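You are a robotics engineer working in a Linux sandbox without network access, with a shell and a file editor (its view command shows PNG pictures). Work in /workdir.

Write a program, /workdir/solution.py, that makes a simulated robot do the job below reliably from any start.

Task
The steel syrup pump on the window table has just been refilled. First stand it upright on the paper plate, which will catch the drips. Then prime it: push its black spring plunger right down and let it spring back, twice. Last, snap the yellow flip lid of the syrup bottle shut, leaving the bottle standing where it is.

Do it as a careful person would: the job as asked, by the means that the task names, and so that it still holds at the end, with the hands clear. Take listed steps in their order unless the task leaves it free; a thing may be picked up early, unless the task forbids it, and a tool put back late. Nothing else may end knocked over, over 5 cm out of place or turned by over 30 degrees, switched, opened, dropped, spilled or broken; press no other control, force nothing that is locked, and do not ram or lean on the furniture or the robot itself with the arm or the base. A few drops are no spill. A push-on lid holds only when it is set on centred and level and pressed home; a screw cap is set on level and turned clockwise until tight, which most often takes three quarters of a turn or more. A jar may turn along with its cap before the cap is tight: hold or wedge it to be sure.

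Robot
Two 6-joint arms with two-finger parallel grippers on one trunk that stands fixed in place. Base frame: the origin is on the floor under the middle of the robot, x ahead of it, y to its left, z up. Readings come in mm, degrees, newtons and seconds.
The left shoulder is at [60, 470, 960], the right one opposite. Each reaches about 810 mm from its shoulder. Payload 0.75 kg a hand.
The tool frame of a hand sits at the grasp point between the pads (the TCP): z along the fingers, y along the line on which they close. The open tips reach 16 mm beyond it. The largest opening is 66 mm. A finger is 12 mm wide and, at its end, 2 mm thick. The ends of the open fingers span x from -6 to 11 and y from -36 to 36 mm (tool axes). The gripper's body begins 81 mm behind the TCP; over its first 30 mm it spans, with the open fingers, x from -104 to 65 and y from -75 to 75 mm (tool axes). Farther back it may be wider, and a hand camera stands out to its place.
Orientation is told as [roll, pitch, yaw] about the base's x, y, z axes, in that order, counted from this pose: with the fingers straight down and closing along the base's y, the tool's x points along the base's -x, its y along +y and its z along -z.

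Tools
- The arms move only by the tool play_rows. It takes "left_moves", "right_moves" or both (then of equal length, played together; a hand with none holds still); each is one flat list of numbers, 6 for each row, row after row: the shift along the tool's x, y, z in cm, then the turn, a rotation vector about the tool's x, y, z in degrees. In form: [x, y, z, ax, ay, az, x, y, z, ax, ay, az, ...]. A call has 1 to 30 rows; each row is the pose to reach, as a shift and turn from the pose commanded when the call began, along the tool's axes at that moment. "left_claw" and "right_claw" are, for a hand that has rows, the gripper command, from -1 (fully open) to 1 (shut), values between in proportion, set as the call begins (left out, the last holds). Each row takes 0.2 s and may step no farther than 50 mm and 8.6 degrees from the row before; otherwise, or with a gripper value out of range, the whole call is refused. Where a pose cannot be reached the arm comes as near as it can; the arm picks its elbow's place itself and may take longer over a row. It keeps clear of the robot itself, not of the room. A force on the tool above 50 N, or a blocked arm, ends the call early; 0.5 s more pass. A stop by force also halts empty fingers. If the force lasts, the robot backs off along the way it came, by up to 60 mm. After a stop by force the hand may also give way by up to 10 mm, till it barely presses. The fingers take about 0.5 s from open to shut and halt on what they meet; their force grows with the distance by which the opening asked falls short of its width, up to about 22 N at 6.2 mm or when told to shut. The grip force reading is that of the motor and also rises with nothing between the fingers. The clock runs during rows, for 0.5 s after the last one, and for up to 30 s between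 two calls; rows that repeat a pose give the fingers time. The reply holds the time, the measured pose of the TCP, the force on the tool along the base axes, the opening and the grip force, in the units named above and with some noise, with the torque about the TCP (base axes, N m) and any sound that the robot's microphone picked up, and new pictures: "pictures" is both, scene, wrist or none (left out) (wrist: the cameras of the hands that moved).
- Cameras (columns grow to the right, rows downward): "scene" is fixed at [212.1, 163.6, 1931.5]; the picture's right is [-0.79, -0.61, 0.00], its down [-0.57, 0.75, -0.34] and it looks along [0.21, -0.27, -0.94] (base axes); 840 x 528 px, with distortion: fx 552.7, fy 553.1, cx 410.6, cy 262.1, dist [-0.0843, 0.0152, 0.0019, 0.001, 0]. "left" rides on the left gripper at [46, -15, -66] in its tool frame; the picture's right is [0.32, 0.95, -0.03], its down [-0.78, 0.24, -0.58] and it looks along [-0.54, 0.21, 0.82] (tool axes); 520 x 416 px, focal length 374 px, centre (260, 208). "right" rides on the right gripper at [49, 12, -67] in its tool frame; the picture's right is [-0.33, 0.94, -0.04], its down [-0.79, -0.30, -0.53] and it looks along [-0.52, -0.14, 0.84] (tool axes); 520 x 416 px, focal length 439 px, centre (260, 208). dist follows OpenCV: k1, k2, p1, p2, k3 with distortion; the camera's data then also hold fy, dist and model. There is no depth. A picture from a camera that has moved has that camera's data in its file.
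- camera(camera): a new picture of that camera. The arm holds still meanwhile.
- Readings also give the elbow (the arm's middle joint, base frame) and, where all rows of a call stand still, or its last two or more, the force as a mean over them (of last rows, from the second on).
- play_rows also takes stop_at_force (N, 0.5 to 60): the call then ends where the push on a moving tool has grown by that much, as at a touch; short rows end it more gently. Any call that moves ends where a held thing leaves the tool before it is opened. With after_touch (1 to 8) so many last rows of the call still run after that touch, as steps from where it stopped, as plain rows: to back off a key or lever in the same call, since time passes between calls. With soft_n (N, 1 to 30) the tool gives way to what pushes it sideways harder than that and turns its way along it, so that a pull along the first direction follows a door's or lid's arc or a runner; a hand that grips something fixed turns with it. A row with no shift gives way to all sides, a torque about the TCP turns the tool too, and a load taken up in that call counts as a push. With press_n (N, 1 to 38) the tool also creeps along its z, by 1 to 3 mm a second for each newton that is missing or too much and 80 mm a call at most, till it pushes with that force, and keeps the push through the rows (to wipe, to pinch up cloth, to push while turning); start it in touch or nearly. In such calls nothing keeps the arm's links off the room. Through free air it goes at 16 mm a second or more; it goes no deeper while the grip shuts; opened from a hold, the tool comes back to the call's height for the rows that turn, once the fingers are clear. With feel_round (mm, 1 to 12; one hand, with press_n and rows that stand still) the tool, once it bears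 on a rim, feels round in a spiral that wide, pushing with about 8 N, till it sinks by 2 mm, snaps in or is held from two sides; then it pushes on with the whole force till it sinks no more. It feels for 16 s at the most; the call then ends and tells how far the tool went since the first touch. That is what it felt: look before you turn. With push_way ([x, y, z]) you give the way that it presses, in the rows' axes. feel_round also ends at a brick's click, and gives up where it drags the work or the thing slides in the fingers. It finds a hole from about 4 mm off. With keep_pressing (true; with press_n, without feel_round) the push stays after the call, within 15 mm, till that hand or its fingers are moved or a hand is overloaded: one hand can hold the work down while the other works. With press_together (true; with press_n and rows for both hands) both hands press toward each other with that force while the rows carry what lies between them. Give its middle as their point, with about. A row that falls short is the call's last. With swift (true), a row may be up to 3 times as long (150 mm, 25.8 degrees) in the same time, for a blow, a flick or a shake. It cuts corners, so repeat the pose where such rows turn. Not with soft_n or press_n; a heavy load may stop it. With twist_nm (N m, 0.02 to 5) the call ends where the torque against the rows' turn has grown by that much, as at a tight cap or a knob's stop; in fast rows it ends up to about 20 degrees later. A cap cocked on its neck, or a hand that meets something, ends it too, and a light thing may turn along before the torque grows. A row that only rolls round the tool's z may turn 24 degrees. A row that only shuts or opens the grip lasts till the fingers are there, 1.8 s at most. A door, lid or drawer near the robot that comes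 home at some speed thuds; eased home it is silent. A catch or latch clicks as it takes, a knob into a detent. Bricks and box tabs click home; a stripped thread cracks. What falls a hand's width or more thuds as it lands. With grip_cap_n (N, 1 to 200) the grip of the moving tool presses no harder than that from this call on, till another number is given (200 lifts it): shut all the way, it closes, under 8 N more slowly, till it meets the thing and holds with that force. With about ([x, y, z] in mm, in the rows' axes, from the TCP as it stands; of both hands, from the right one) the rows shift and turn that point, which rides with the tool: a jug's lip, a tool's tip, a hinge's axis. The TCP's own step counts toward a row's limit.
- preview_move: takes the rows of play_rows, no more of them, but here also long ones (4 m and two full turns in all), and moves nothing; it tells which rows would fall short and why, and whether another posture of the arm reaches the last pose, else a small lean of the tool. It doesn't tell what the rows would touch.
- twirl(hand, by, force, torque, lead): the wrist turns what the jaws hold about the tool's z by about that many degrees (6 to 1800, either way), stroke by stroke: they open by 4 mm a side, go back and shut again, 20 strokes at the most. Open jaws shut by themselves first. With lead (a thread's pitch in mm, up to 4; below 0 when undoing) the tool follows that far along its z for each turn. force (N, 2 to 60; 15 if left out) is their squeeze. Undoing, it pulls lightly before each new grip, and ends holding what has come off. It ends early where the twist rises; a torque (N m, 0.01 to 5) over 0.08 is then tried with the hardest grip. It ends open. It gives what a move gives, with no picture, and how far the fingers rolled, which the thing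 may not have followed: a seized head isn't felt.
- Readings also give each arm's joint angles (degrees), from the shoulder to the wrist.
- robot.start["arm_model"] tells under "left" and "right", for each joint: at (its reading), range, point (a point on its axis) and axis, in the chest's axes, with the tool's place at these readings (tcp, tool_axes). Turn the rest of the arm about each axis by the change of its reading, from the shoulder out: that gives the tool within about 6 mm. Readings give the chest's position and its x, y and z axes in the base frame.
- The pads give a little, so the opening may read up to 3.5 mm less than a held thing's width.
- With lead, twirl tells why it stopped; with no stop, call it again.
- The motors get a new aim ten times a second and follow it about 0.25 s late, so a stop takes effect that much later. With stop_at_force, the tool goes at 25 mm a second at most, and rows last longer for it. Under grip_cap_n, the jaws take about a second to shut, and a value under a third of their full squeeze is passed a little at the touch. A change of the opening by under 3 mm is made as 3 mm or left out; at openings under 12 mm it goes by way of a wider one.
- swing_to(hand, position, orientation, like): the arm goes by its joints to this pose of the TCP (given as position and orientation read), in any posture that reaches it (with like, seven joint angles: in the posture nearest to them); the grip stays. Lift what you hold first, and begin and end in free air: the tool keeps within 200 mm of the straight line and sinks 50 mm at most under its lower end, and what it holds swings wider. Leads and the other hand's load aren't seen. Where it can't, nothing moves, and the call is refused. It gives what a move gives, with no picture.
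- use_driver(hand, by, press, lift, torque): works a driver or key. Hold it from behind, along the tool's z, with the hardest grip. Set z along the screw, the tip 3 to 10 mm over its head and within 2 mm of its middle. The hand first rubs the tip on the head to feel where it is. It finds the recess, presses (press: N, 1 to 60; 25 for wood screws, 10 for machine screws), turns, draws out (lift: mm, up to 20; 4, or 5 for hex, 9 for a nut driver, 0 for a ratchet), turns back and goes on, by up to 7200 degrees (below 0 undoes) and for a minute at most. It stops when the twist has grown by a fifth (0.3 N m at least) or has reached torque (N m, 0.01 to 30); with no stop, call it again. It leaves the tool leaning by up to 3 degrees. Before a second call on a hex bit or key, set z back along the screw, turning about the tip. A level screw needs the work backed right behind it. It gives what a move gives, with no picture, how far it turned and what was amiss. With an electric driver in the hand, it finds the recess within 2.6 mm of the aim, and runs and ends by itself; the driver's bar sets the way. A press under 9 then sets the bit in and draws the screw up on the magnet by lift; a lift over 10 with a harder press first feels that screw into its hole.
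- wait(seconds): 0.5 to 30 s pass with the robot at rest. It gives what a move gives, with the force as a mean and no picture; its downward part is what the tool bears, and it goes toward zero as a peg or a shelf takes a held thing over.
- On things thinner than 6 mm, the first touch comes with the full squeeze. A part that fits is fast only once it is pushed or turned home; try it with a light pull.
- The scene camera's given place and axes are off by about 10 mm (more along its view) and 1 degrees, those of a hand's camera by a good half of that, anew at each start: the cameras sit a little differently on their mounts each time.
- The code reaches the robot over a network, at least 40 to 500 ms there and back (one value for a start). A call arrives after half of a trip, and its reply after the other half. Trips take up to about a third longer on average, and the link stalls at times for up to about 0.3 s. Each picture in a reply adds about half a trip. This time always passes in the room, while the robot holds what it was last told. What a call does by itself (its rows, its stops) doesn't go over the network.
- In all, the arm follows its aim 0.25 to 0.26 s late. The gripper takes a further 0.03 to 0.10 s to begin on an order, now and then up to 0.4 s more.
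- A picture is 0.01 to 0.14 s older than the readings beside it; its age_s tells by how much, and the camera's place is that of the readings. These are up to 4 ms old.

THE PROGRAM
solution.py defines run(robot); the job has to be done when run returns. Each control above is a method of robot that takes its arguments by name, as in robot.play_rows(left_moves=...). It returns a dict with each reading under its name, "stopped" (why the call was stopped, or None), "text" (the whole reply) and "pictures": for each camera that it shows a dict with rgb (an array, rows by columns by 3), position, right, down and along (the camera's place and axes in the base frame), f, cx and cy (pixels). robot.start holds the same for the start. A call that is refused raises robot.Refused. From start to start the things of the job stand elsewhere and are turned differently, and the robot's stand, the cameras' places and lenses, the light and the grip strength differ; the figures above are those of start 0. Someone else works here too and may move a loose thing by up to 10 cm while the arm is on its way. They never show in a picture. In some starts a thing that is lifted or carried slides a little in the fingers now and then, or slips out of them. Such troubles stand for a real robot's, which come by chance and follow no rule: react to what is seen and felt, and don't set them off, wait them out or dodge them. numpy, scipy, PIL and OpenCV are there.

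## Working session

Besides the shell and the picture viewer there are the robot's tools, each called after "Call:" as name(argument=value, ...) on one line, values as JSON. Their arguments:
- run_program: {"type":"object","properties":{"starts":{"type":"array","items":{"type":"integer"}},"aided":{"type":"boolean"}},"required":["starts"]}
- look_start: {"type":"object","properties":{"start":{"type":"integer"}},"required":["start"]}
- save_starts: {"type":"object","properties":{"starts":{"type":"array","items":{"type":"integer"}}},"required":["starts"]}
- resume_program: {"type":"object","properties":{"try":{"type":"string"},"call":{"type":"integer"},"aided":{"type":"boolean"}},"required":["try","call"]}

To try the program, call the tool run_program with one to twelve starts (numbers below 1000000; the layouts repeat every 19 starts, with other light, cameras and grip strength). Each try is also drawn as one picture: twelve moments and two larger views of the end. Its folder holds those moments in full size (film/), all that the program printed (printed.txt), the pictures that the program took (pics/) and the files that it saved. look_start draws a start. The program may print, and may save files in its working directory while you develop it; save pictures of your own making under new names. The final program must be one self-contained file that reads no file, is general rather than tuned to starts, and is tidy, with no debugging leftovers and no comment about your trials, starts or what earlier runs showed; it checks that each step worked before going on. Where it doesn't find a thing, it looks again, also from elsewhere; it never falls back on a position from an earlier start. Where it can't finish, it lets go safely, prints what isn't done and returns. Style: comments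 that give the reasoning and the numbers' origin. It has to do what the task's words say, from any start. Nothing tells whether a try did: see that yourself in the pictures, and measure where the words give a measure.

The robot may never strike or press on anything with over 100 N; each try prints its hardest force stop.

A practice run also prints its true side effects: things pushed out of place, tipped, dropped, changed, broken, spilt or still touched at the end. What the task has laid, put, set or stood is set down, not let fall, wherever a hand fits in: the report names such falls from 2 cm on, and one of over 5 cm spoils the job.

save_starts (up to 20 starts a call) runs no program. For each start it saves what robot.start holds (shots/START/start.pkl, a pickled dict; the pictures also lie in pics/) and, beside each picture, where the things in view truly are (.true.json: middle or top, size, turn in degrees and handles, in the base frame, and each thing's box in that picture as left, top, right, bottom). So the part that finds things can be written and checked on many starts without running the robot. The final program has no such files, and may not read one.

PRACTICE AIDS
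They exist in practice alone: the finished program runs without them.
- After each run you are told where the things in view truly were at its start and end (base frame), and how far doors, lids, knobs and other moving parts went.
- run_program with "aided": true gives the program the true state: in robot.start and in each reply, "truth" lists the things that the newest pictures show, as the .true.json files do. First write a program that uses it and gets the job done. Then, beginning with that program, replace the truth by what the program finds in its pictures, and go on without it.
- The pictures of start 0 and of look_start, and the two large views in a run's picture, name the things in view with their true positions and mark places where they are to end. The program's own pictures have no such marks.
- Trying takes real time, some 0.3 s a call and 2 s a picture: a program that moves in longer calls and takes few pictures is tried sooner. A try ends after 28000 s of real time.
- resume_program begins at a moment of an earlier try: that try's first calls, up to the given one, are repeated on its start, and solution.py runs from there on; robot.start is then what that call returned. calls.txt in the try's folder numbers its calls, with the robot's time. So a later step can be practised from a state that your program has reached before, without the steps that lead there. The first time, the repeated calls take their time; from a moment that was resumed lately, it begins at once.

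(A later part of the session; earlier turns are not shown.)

View /tmp/sc0.png

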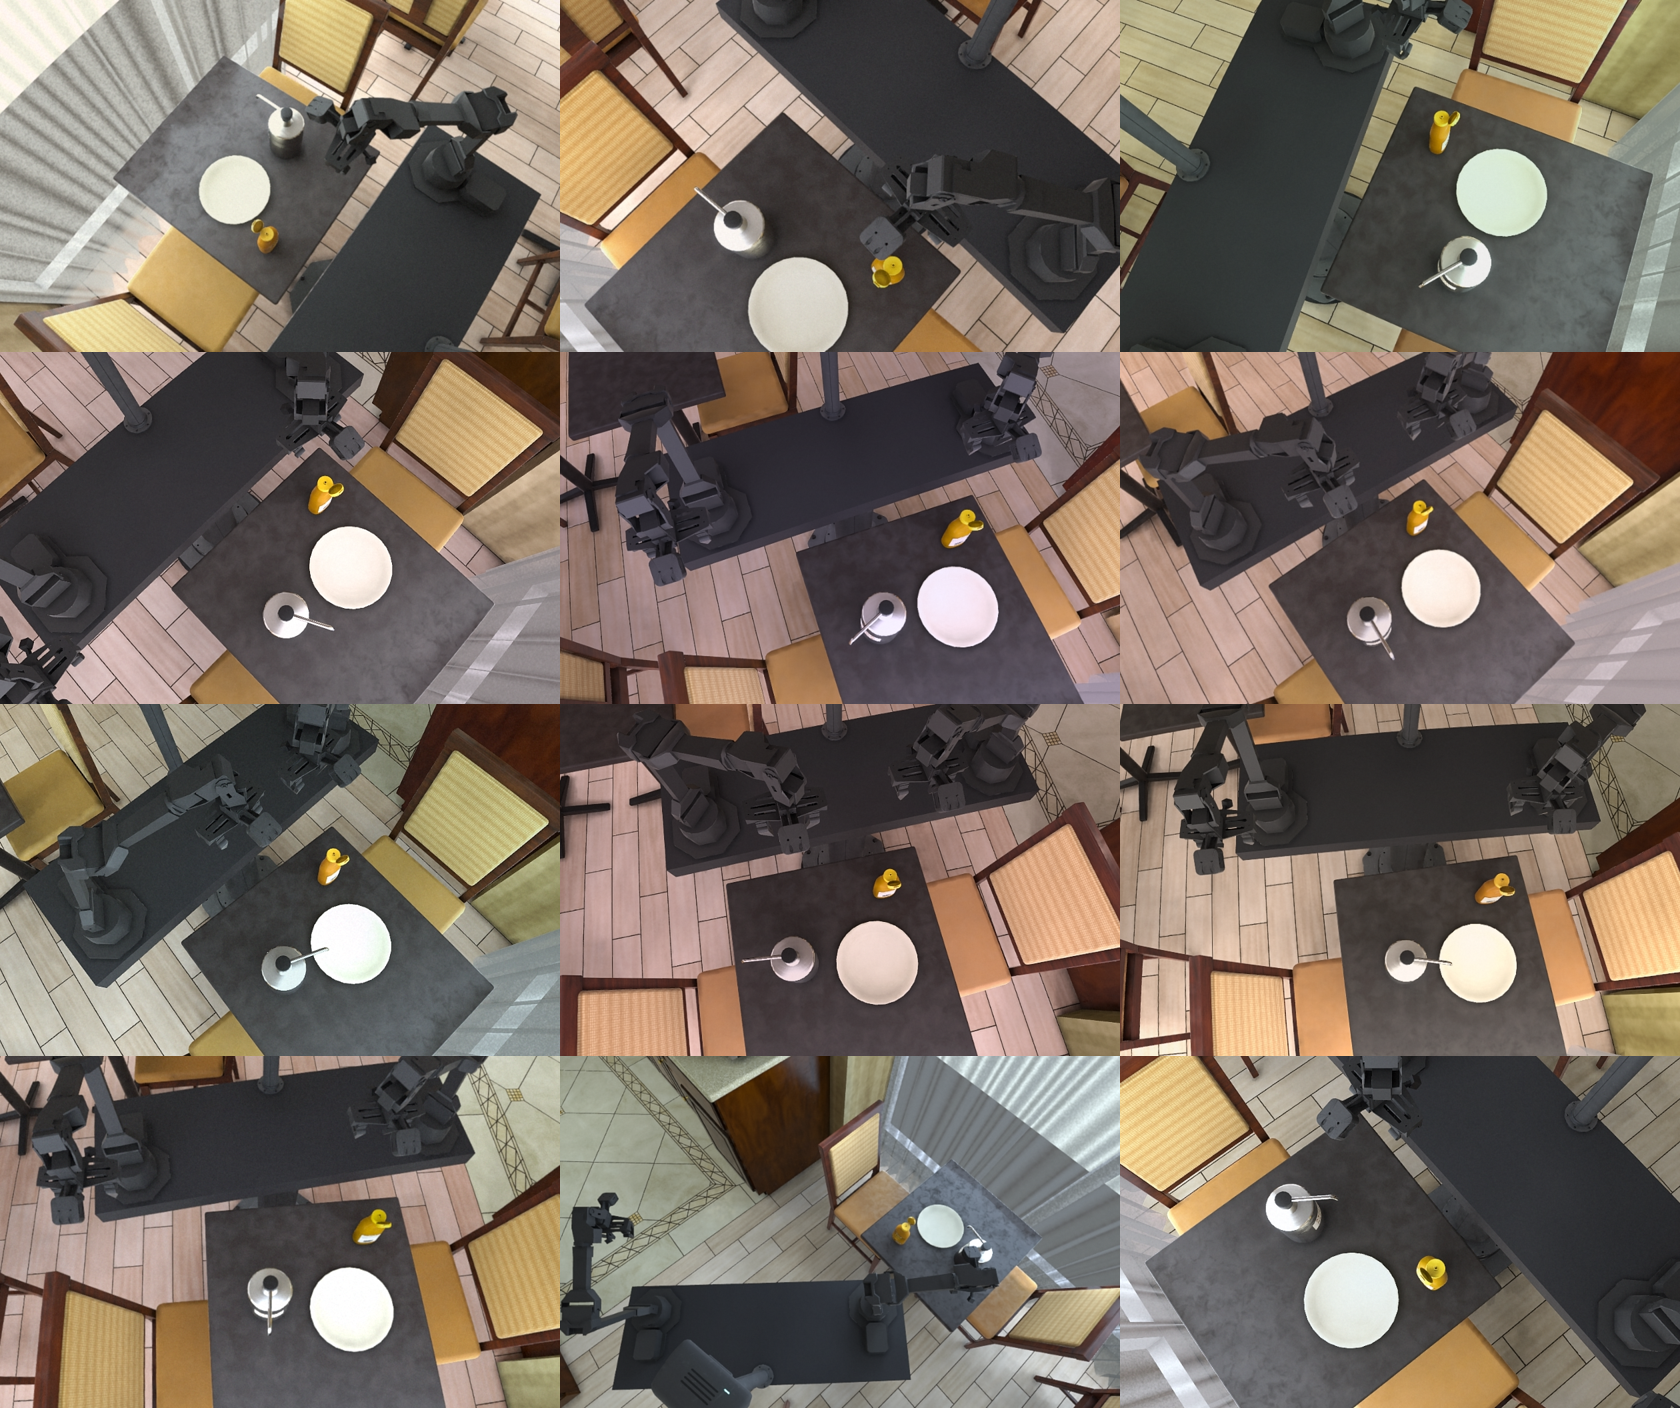

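View /tmp/sc1.png

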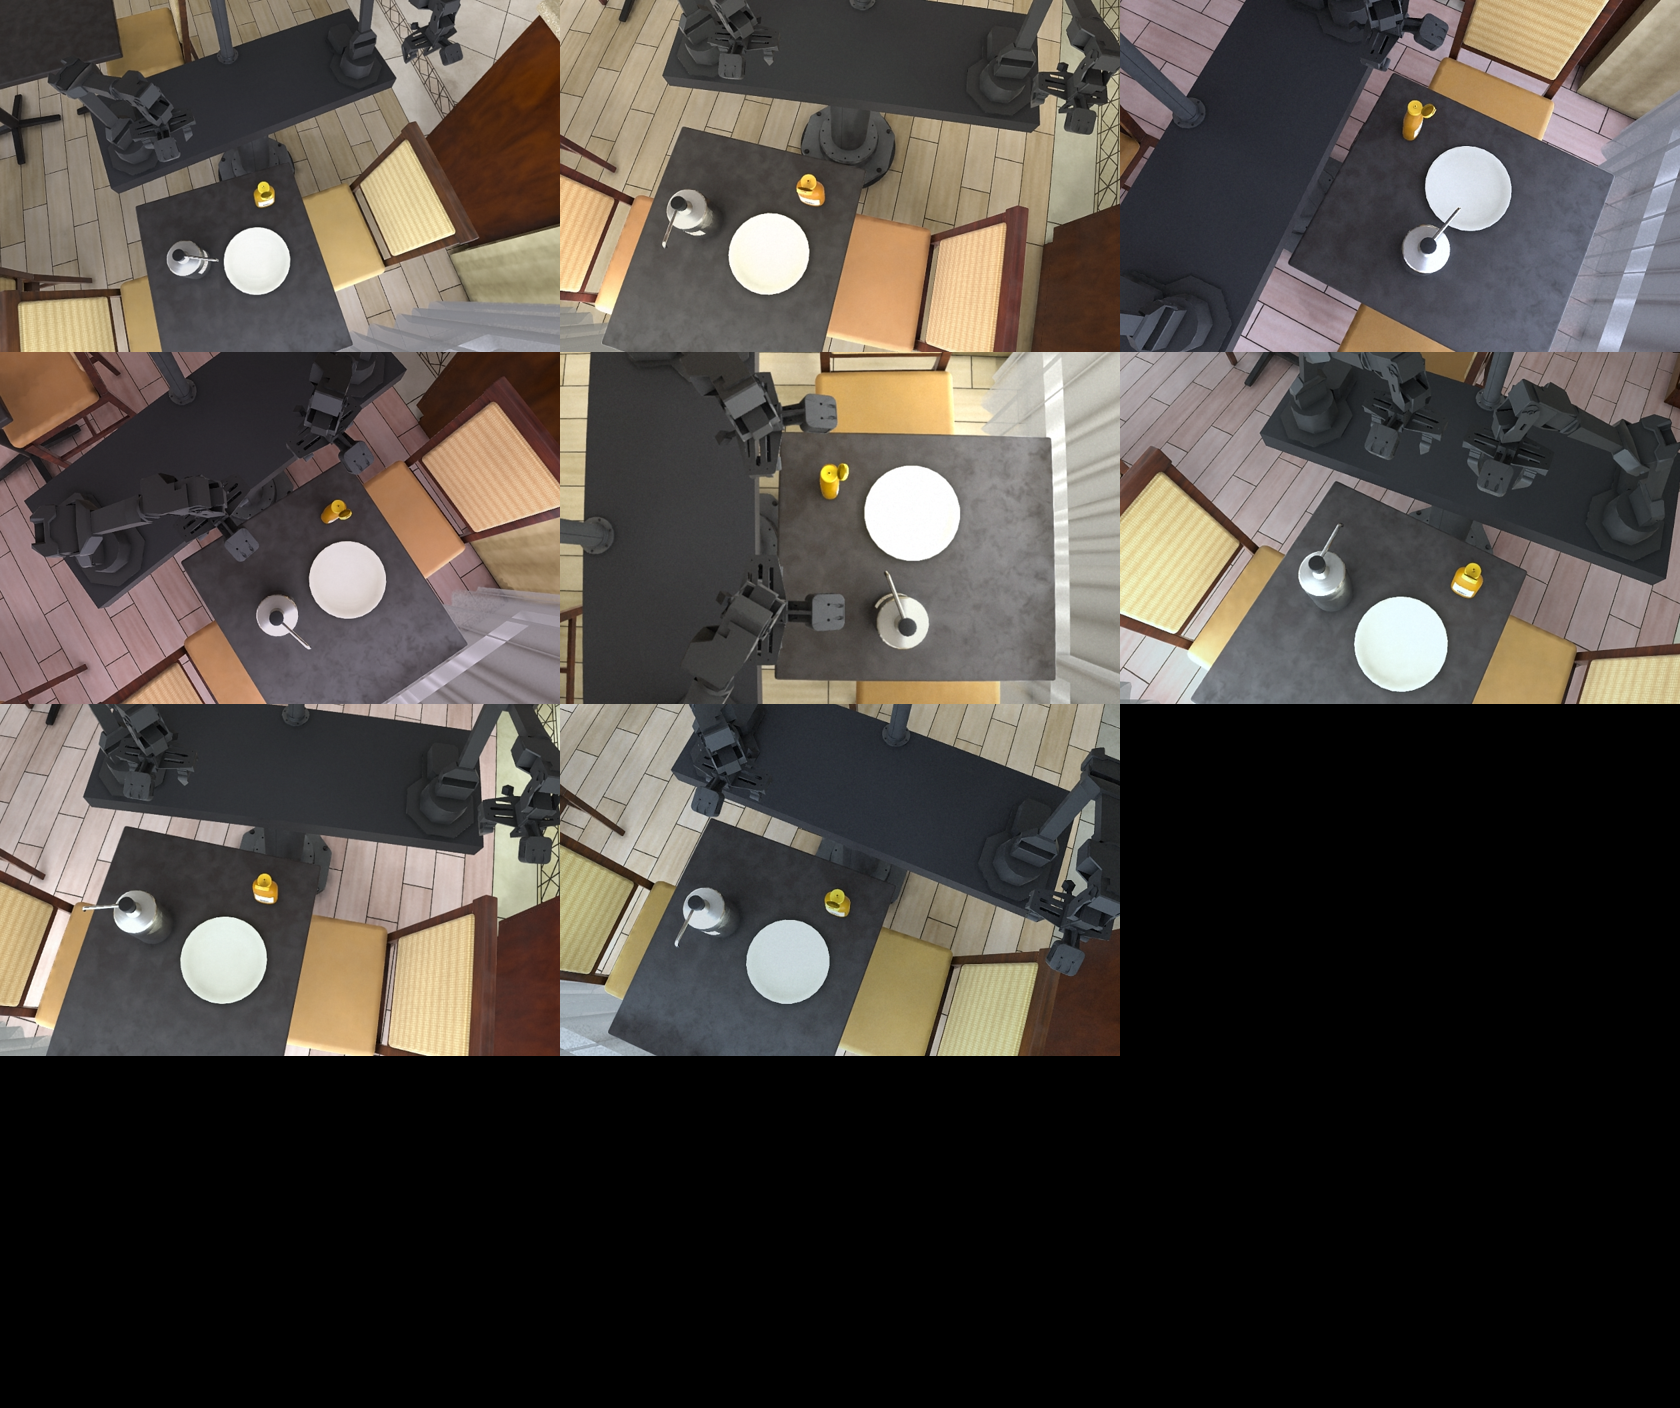

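```bash
cd /workdir; python3 -c "
from PIL import Image
import json
ims=[]
for s in range(20):
  for c in ('left','right'):
    t=json.load(open(f'shots/{s}/pics/000_{c}.true.json'))['things']
    if any('box' in x for x in t): ims.append((s,c))
print(ims)
for k in range(2):
    W=Image.new('RGB',(520*4,416*3))
    for i,(s,c) in enumerate(ims[k*12:k*12+12]):
        W.paste(Image.open(f'shots/{s}/pics/000_{c}.png'),((i%4)*520,(i//4)*416))
    W.save(f'/tmp/w{k}.png')
"
python3 -c "
import pickle,numpy as np
np.set_printoptions(precision=2,suppress=True)
for s in range(20):
    d=pickle.load(open(f'shots/{s}/start.pkl','rb'))
    for h in ('left','right'):
        R=np.array(d['arm_model'][h]['tool_axes']).T
        p=d['pictures'][h]
        print(s,h,R.T@(p['position']-d[h+'_position']),R.T@p['along'],R.T@p['right'],p['f'],p.get('dist'),p['rgb'].shape,d[h+'_opening'], d['pictures']['scene']['rgb'].shape, d['pictures']['scene'].get('model'))
"
```

```text
[(0, 'right'), (1, 'left'), (2, 'left'), (3, 'left'), (4, 'left'), (5, 'left'), (5, 'right'), (6, 'left'), (6, 'right'), (7, 'left'), (7, 'right'), (8, 'left'), (8, 'right'), (9, 'left'), (10, 'right'), (11, 'right'), (12, 'right'), (13, 'right'), (14, 'left'), (15, 'left'), (15, 'right'), (16, 'left'), (16, 'right'), (17, 'left'), (17, 'right'), (18, 'right'), (19, 'right')]
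0 left [ 46.41 -14.97 -65.52] [-0.54  0.21  0.82] [ 0.32  0.95 -0.03] 374.5 None (416, 520, 3) 66.1 (528, 840, 3) radial
0 right [ 49.44  11.83 -67.51] [-0.52 -0.14  0.84] [-0.33  0.94 -0.04] 439.1 None (416, 520, 3) 66.1 (528, 840, 3) radial
1 left [ 52.21  -7.56 -65.86] [-0.51  0.17  0.84] [0.36 0.93 0.02] 427.8 None (416, 520, 3) 66.0 (528, 840, 3) radial
1 right [ 47.17  11.48 -63.46] [-0.59 -0.12  0.8 ] [-0.22  0.98 -0.01] 366.6 None (416, 520, 3) 66.0 (528, 840, 3) radial
2 left [ 51.88 -12.15 -65.67] [-0.52  0.09  0.85] [0.29 0.95 0.07] 446.1 None (416, 520, 3) 66.1 (528, 840, 3) radial
2 right [ 56.09   8.85 -64.04] [-0.58 -0.14  0.8 ] [-0.27  0.96 -0.02] 396.1 None (416, 520, 3) 66.1 (528, 840, 3) radial
3 left [ 46.84 -14.79 -62.4 ] [-0.6   0.22  0.77] [ 0.23  0.97 -0.1 ] 417.5 None (416, 520, 3) 66.0 (528, 840, 3) radial
3 right [ 50.7   17.81 -61.55] [-0.58 -0.17  0.8 ] [-0.34  0.94 -0.05] 439.4 None (416, 520, 3) 66.0 (528, 840, 3) radial
4 left [ 48.97 -16.68 -62.1 ] [-0.55  0.1   0.83] [0.2  0.98 0.02] 393.9 None (416, 520, 3) 66.0 (528, 840, 3) radial
4 right [ 52.46   7.41 -67.37] [-0.61 -0.18  0.77] [-0.23  0.97  0.04] 414.9 None (416, 520, 3) 66.0 (528, 840, 3) radial
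5 left [ 51.1  -13.14 -61.11] [-0.61  0.2   0.76] [ 0.3   0.95 -0.01] 388.1 None (416, 520, 3) 66.0 (528, 840, 3) radial
5 right [ 50.44  11.41 -64.35] [-0.57 -0.1   0.82] [-0.3   0.95 -0.1 ] 433.3 None (416, 520, 3) 66.0 (528, 840, 3) radial
6 left [ 44.56 -17.85 -62.27] [-0.57  0.17  0.8 ] [0.34 0.94 0.04] 438.2 None (416, 520, 3) 66.0 (528, 840, 3) radial
6 right [ 56.38  12.16 -64.83] [-0.52 -0.13  0.84] [-0.24  0.97  0.01] 433.0 None (416, 520, 3) 66.0 (528, 840, 3) radial
7 left [ 48.58 -15.82 -66.31] [-0.54  0.12  0.83] [ 0.19  0.98 -0.02] 411.9 None (416, 520, 3) 66.0 (528, 840, 3) radial
7 right [ 46.87  16.52 -67.4 ] [-0.64 -0.16  0.75] [-0.21  0.98  0.03] 420.8 None (416, 520, 3) 66.0 (528, 840, 3) radial
8 left [ 50.96 -13.02 -64.64] [-0.56  0.2   0.81] [0.35 0.94 0.01] 368.7 None (416, 520, 3) 65.9 (528, 840, 3) radial
8 right [ 50.79  11.81 -64.42] [-0.6  -0.1   0.79] [-0.25  0.97 -0.07] 365.3 None (416, 520, 3) 65.9 (528, 840, 3) radial
9 left [ 54.   -14.51 -64.32] [-0.6   0.19  0.78] [0.31 0.95 0.01] 392.3 None (416, 520, 3) 66.0 (528, 840, 3) radial
9 right [ 56.54   9.14 -63.39] [-0.53 -0.12  0.84] [-0.22  0.97 -0.  ] 437.5 None (416, 520, 3) 66.0 (528, 840, 3) radial
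10 left [ 51.55 -10.5  -66.69] [-0.57  0.21  0.8 ] [ 0.31  0.95 -0.02] 424.1 None (416, 520, 3) 65.9 (528, 840, 3) radial
10 right [ 52.76   6.79 -63.52] [-0.59 -0.23  0.77] [-0.22  0.97  0.11] 388.3 None (416, 520, 3) 65.9 (528, 840, 3) radial
11 left [ 53.11 -19.69 -65.28] [-0.61  0.21  0.76] [0.35 0.94 0.01] 416.9 None (416, 520, 3) 66.0 (528, 840, 3) radial
11 right [ 47.81  16.   -65.78] [-0.64 -0.18  0.75] [-0.3   0.95 -0.03] 414.6 None (416, 520, 3) 66.0 (528, 840, 3) radial
12 left [ 48.68 -18.59 -63.92] [-0.52  0.21  0.83] [ 0.29  0.96 -0.06] 424.2 None (416, 520, 3) 66.1 (528, 840, 3) radial
12 right [ 57.12  13.4  -67.59] [-0.51 -0.18  0.84] [-0.23  0.97  0.07] 369.7 None (416, 520, 3) 66.1 (528, 840, 3) radial
13 left [ 49.17 -14.11 -62.11] [-0.6   0.16  0.78] [ 0.24  0.97 -0.02] 402.1 None (416, 520, 3) 65.9 (528, 840, 3) radial
13 right [ 49.95   6.05 -63.15] [-0.59 -0.18  0.79] [-0.23  0.97  0.05] 370.7 None (416, 520, 3) 65.9 (528, 840, 3) radial
14 left [ 45.92 -10.2  -63.08] [-0.63  0.11  0.77] [0.27 0.96 0.09] 404.8 None (416, 520, 3) 66.0 (528, 840, 3) radial
14 right [ 46.25  13.77 -64.31] [-0.57 -0.19  0.8 ] [-0.35  0.94 -0.02] 417.5 None (416, 520, 3) 66.0 (528, 840, 3) radial
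15 left [ 54.13 -11.59 -64.64] [-0.6   0.22  0.77] [ 0.29  0.95 -0.04] 356.6 None (416, 520, 3) 66.0 (528, 840, 3) radial
15 right [ 47.65  17.   -62.03] [-0.56 -0.15  0.82] [-0.29  0.96 -0.02] 442.5 None (416, 520, 3) 66.0 (528, 840, 3) radial
16 left [ 49.53 -17.96 -61.82] [-0.57  0.09  0.82] [0.28 0.95 0.1 ] 411.4 None (416, 520, 3) 65.9 (528, 840, 3) radial
16 right [ 49.86   8.59 -63.98] [-0.56 -0.14  0.82] [-0.2   0.98  0.03] 413.1 None (416, 520, 3) 65.9 (528, 840, 3) radial
17 left [ 57.43 -11.51 -66.85] [-0.51  0.14  0.85] [0.32 0.95 0.03] 415.6 None (416, 520, 3) 66.0 (528, 840, 3) radial
17 right [ 52.2   19.15 -64.  ] [-0.55 -0.21  0.81] [-0.36  0.93  0.  ] 406.2 None (416, 520, 3) 66.0 (528, 840, 3) radial
18 left [ 51.1  -15.14 -67.59] [-0.57  0.1   0.82] [0.3  0.95 0.1 ] 401.9 None (416, 520, 3) 65.9 (528, 840, 3) radial
18 right [ 54.84  14.83 -66.31] [-0.55 -0.09  0.83] [-0.16  0.99  0.  ] 425.6 None (416, 520, 3) 65.9 (528, 840, 3) radial
19 left [ 43.25 -18.55 -61.67] [-0.51  0.12  0.85] [ 0.21  0.98 -0.01] 422.3 None (416, 520, 3) 65.9 (528, 840, 3) radial
19 right [ 49.5    7.76 -64.24] [-0.57 -0.21  0.79] [-0.32  0.95  0.03] 377.1 None (416, 520, 3) 65.9 (528, 840, 3) radial
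```

View /tmp/w0.png

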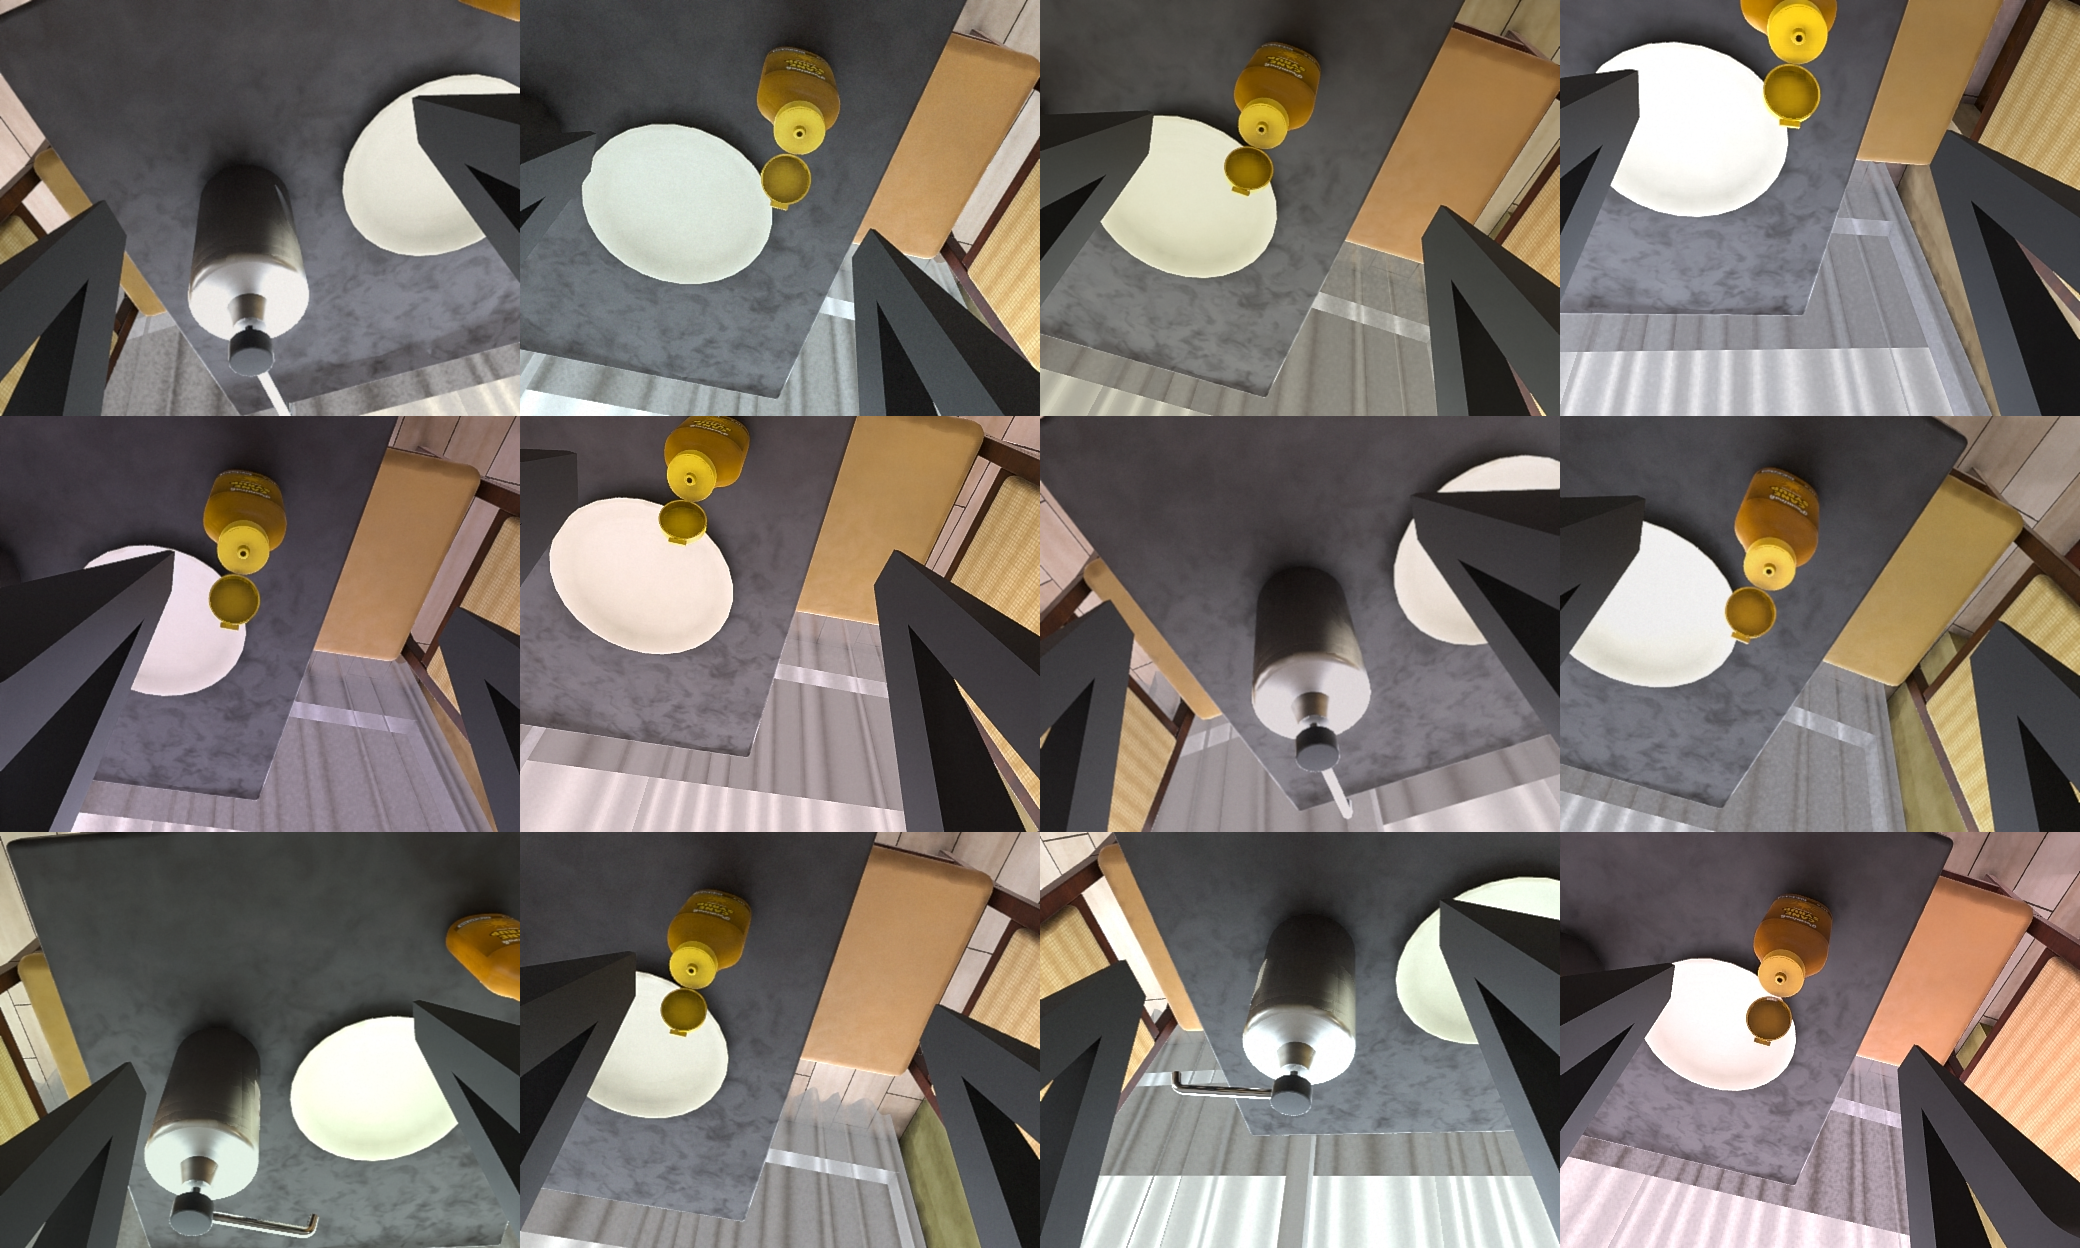

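View /tmp/w1.png

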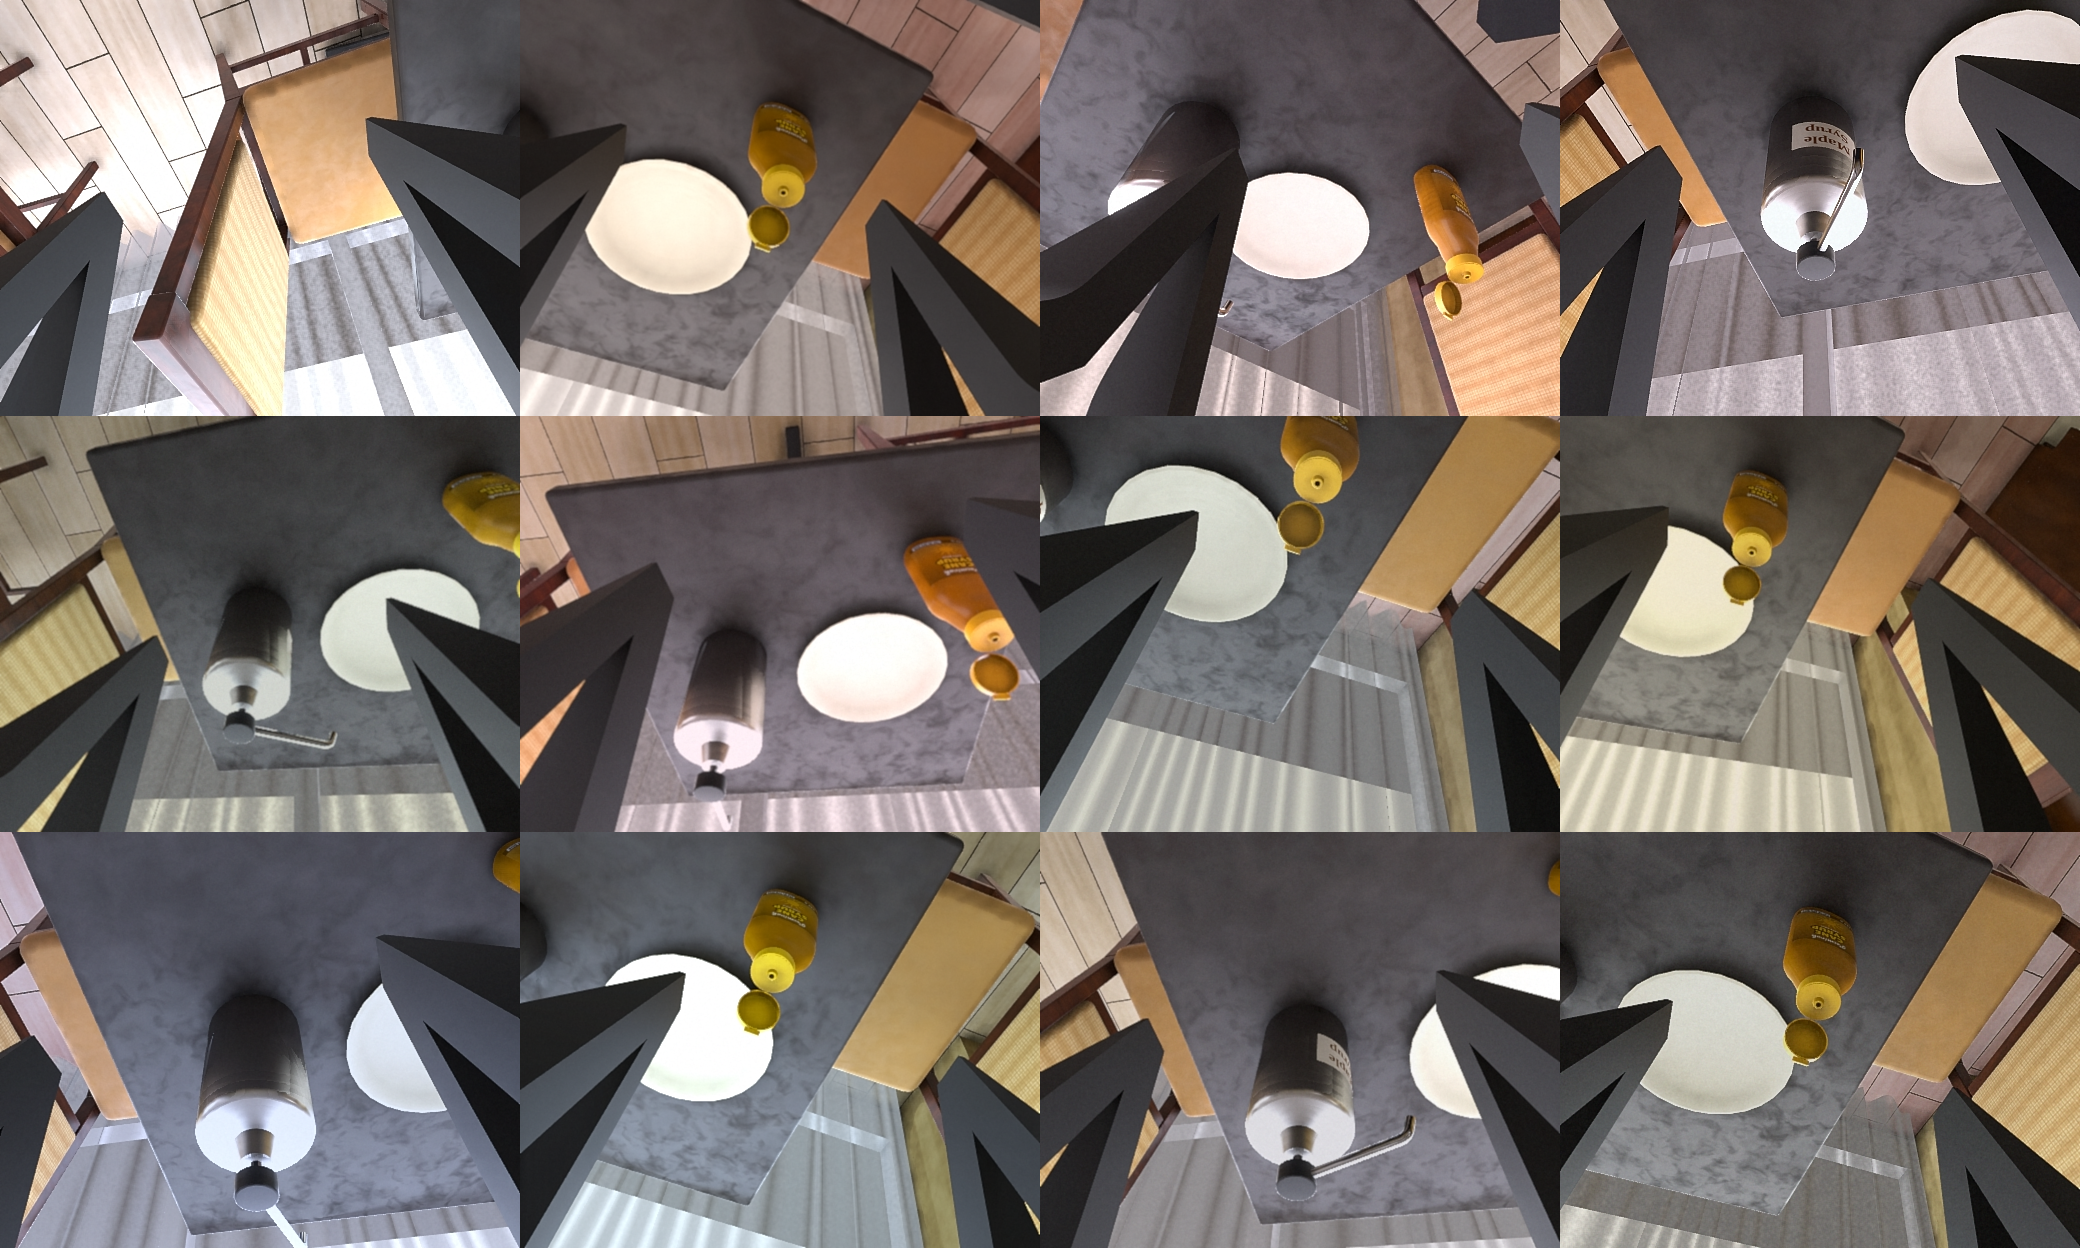

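```bash
mkdir -p /workdir/dev && cd /workdir && cat > dev/xlib.py <<'EOF'
import numpy as np, pickle, cv2
from scipy.spatial.transform import Rotation as Rot
np.set_printoptions(precision=1,suppress=True,linewidth=200)
R0=np.diag([-1.,1,-1])
def rpy2R(o): return Rot.from_euler('xyz',o,degrees=True).as_matrix()@R0
def R2rpy(R): return Rot.from_matrix(R@R0).as_euler('xyz',degrees=True)
def toolR(az,dip,roll=0):
    # dip 90 = straight down; roll 0 = camera underneath
    return Rot.from_euler('z',az,degrees=True).as_matrix()@Rot.from_euler('y',dip-90,degrees=True).as_matrix()@R0@Rot.from_euler('z',roll,degrees=True).as_matrix()
class Log:
    def __init__(s,robot):
        s.r=robot; s.start=robot.start; s.Refused=robot.Refused; s.log=[('start',{},robot.start)]
    def __getattr__(s,n):
        f=getattr(s.r,n)
        def g(**k):
            o=f(**k); s.log.append((n,k,o)); return o
        return g
    def save(s): pickle.dump(s.log,open('log.pkl','wb'))
class Arm:
    def __init__(s,robot,h):
        s.r=robot; s.h=h; s.take(robot.start); s.cp=s.p.copy(); s.cR=s.R.copy()
        s.sh=np.array([60,470 if h=='left' else -470,960.])
    def take(s,o):
        s.o=o; h=s.h
        s.p=np.array(o[h+'_position']); s.R=rpy2R(o[h+'_orientation']); s.F=np.array(o[h+'_ft_force']); s.q=np.array(o[h+'_joint angles'])
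    def show(s,tag=''):
        o=s.o;h=s.h
        print(tag,'t',o['time_s'],'p',s.p,'p-cmd',s.p-s.cp,'rot',Rot.from_matrix(s.R@s.cR.T).as_rotvec(degrees=True),'F',s.F,'q',s.q,'op',o[h+'_opening'],o[h+'_grip_force'],o['stopped'],o.get('sound'))
    def goto(s,p,R=None,step=30,ang=7,hold=0,tag='',**k):
        p=np.array(p,float); R=s.cR if R is None else R
        d=s.cR.T@(p-s.cp); w=Rot.from_matrix(s.cR.T@R).as_rotvec(degrees=True)
        n=int(max(1,np.ceil(np.linalg.norm(d)/step),np.ceil(np.linalg.norm(w)/ang)))
        n=min(n,30-hold)
        rows=[np.r_[d/10,w]*min(1,(i+1)/n) for i in range(n+hold)]
        if 'claw' in k: k[s.h+'_claw']=k.pop('claw')
        k[s.h+'_moves']=[float(x) for x in np.ravel(rows)]
        o=s.r.play_rows(**k); s.take(o); s.cp=p; s.cR=R; s.show(tag); return o
def thing(o,n):
    for t in o['truth'] if isinstance(o['truth'],list) else o['truth']['things']:
        if t['name']==n: return t
def run(robot):
    r=Log(robot)
    try: main(r)
    finally: r.save()
EOF
cat > dev/e1.py <<'EOF'
def main(r):
    print(r.start['truth'])
    a=Arm(r,'right'); b=Arm(r,'left')
    K=np.array(thing(r.start,'maple syrup pump head')['handles'][0])
    B=np.array(thing(r.start,'cane syrup bottle flip lid')['pivot'])
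    az=np.degrees(np.arctan2(*(K-a.sh)[[1,0]]))
    a.goto(a.cp,claw=1,hold=4,pictures='wrist')
    a.goto(a.cp,claw=0,hold=4,pictures='wrist')
    a.goto(a.cp,claw=-1,hold=4,pictures='wrist')
    R=toolR(az,35)
    o=a.goto(K-R[:,2]*120,R,pictures='both',hold=2)
    print(o['text']); print({k:v for k,v in o.items() if k not in('pictures','text')})
    R=toolR(az,10)
    a.goto(K-R[:,2]*80-[0,0,10],R,pictures='both',hold=2)
    a.goto(K-R[:,2]*40-[0,0,10],R,pictures='wrist',hold=2)
    R=toolR(az,30)
    a.goto(K-R[:,2]*120,R)
    a.goto(K-R[:,2]*120,toolR(az,30,170),pictures='both',hold=2)
    a.goto(K-R[:,2]*50,pictures='wrist',hold=2)
    R=toolR(-85,25)
    b.goto(B-R[:,2]*150+[0,0,50],R,hold=2,pictures='both')
    b.goto(B-R[:,2]*70+[0,0,20],R,hold=2,pictures='both')
    print(r.preview_move(right_moves=[0,0,50,0,0,0]))
EOF
cat dev/xlib.py dev/e1.py > solution.py
```

```text
(no output)
```

Call:
run_program(starts=[0], aided=true)

```text
start 0: the program ran to its end; ended at 31 s after 12 calls; force stops 0; side effects: none; picture: runs/002_start0/film.png
truly, at the start (base frame, mm): maple syrup pump middle [528.0, -258.0, 873.0], turned 90.0 degrees; paper plate middle [562.0, -27.0, 783.0], turned 119.0 degrees; maple syrup pump head middle [550.0, -258.0, 996.0], slid to -0.0 (shut 0.0, open 13.0); cane syrup bottle flip lid middle [398.0, 43.0, 950.0], turned to 124.0 degrees (shut 0.0, open 150.0); cane syrup bottle middle [366.0, 42.0, 854.0], turned -88.0 degrees
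truly, at the end (base frame, mm): maple syrup pump middle [528.0, -258.0, 873.0], turned 90.0 degrees; paper plate middle [562.0, -27.0, 783.0], turned 119.0 degrees; maple syrup pump head middle [550.0, -258.0, 996.0], slid to -0.0 (shut 0.0, open 13.0); cane syrup bottle flip lid middle [398.0, 43.0, 950.0], turned to 124.0 degrees (shut 0.0, open 150.0); cane syrup bottle middle [366.0, 42.0, 854.0], turned -88.0 degrees; first window table middle [592.0, -121.0, 388.0], turned -88.0 degrees
truly, parts that move: maple syrup pump head slides from 0 (shut) to 13 (open) mm: -0 at the start, -0 to -0 on the way, -0 at the end; cane syrup bottle flip lid turns from 0 (shut) to 150 (open) degrees: 124 at the start, 124 to 124 on the way, 124 at the end
4  0.1] F [ 0.7 -0.9  8.6] q [ 24.   -6.2   0.  141.7  -0.8 -36.2   1.2] op 66.1 0.2 None None
 t 13.8 p [ 489.8 -276.  1002.9] p-cmd [-2.3 -1.7 -1. ] rot [ 0.6  0.3 -0.1] F [-10.7  -5.    4. ] q [ 24.2   2.1   0.  134.9  -0.3 -36.9   0.8] op 66.1 0.1 None None
 t 15.6 p [ 434.  -301.1 1057.3] p-cmd [ 0.7 -0.2 -9.7] rot [-0.1  1.1  0. ] F [ 0.8  2.3 -8.6] q [ 24.  -19.2   0.  129.2   2.8  11.1  -2.7] op 66.1 0.1 None None
 t 21.7 p [ 434.  -302.2 1059.2] p-cmd [ 0.7 -1.3 -7.8] rot [ 0.   1.3 -0. ] F [ 3.8  0.1 -5.4] q [ 23.8 -19.5   0.  129.    3.3  11.6 167. ] op 66.1 0.0 None None
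 t 23.7 p [ 486.3 -278.1 1031.6] p-cmd [-2.3 -2.2 -0.4] rot [ 0.2  0.4 -0.2] F [-11.4  -3.8  -0.3] q [ 24.1  -6.4   0.  122.6   2.7   4.  167.5] op 66.1 0.1 None None
 t 27.9 p [ 373.1  181.3 1046.6] p-cmd [-0.1  3.9 -2.8] rot [0.8 0.1 0.5] F [-12.3   4.3  -1.8] q [  20.3   -2.8    0.   118.3   74.5   57.3 -104.9] op 66.1 0.0 None None
 t 30.1 p [377.2 108.9 981.9] p-cmd [-2.3  3.7 -3.7] rot [0.7 0.2 0. ] F [-9.2  7.9  1.4] q [  31.1    9.8    0.   116.3   86.9   46.9 -116.2] op 66.1 0.1 None None
{'stopped': None, 'text': 'right hand would fall short: row 1 (row 1: joint 2 at its end (1 is at the shoulder); short by 154.0 mm and 0.0 degrees; no clear posture reaches the last pose from here)', 'right hand would fall short': 'row 1 (row 1: joint 2 at its end (1 is at the shoulder); short by 154.0 mm and 0.0 degrees; no clear posture reaches the last pose from here)', 'truth': [{'name': 'maple syrup pump', 'centre': [528.0, -258.0, 873.0], 'size': [110.0, 110.0, 200.0], 'yaw': 90.0, 'tilt': 0, 'foot_top_z': [773.0, 973.0]}, {'name': 'paper plate', 'centre': [562.0, -27.0, 783.0], 'size': [228.0, 228.0, 20.0], 'yaw': 119.0, 'tilt': 0, 'foot_top_z': [773.0, 793.0]}, {'name': 'maple syrup pump head', 'centre': [550.0, -258.0, 996.0], 'handles': [[528.0, -258.0, 1007.0]], 'moves': 'slides', 'axis': [0.0, 0.0, -1.0], 'now': -0.0, 'shut_open': [0.0, 13.0]}, {'name': 'cane syrup bottle flip lid', 'centre': [398.0, 43.0, 950.0], 'handles': [[407.0, 43.0, 968.0]], 'moves': 'turns', 'axis': [-0.03, 1.0, 0.0], 'pivot': [385.0, 42.0, 936.0], 'now': 124.0, 'shut_open': [0.0, 150.0]}, {'name': 'cane syrup bottle', 'centre': [366.0, 42.0, 854.0], 'size': [70.0, 45.0, 162.0], 'yaw': -88.0, 'tilt': 0, 'foot_top_z': [773.0, 935.0]}, {'name': 'first window table', 'centre': [592.0, -121.0, 388.0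], 'size': [620.0, 700.0, 770.0], 'yaw': -88.0, 'tilt': 0, 'foot_top_z': [3.0, 773.0]}], 'pictures': {}}
```

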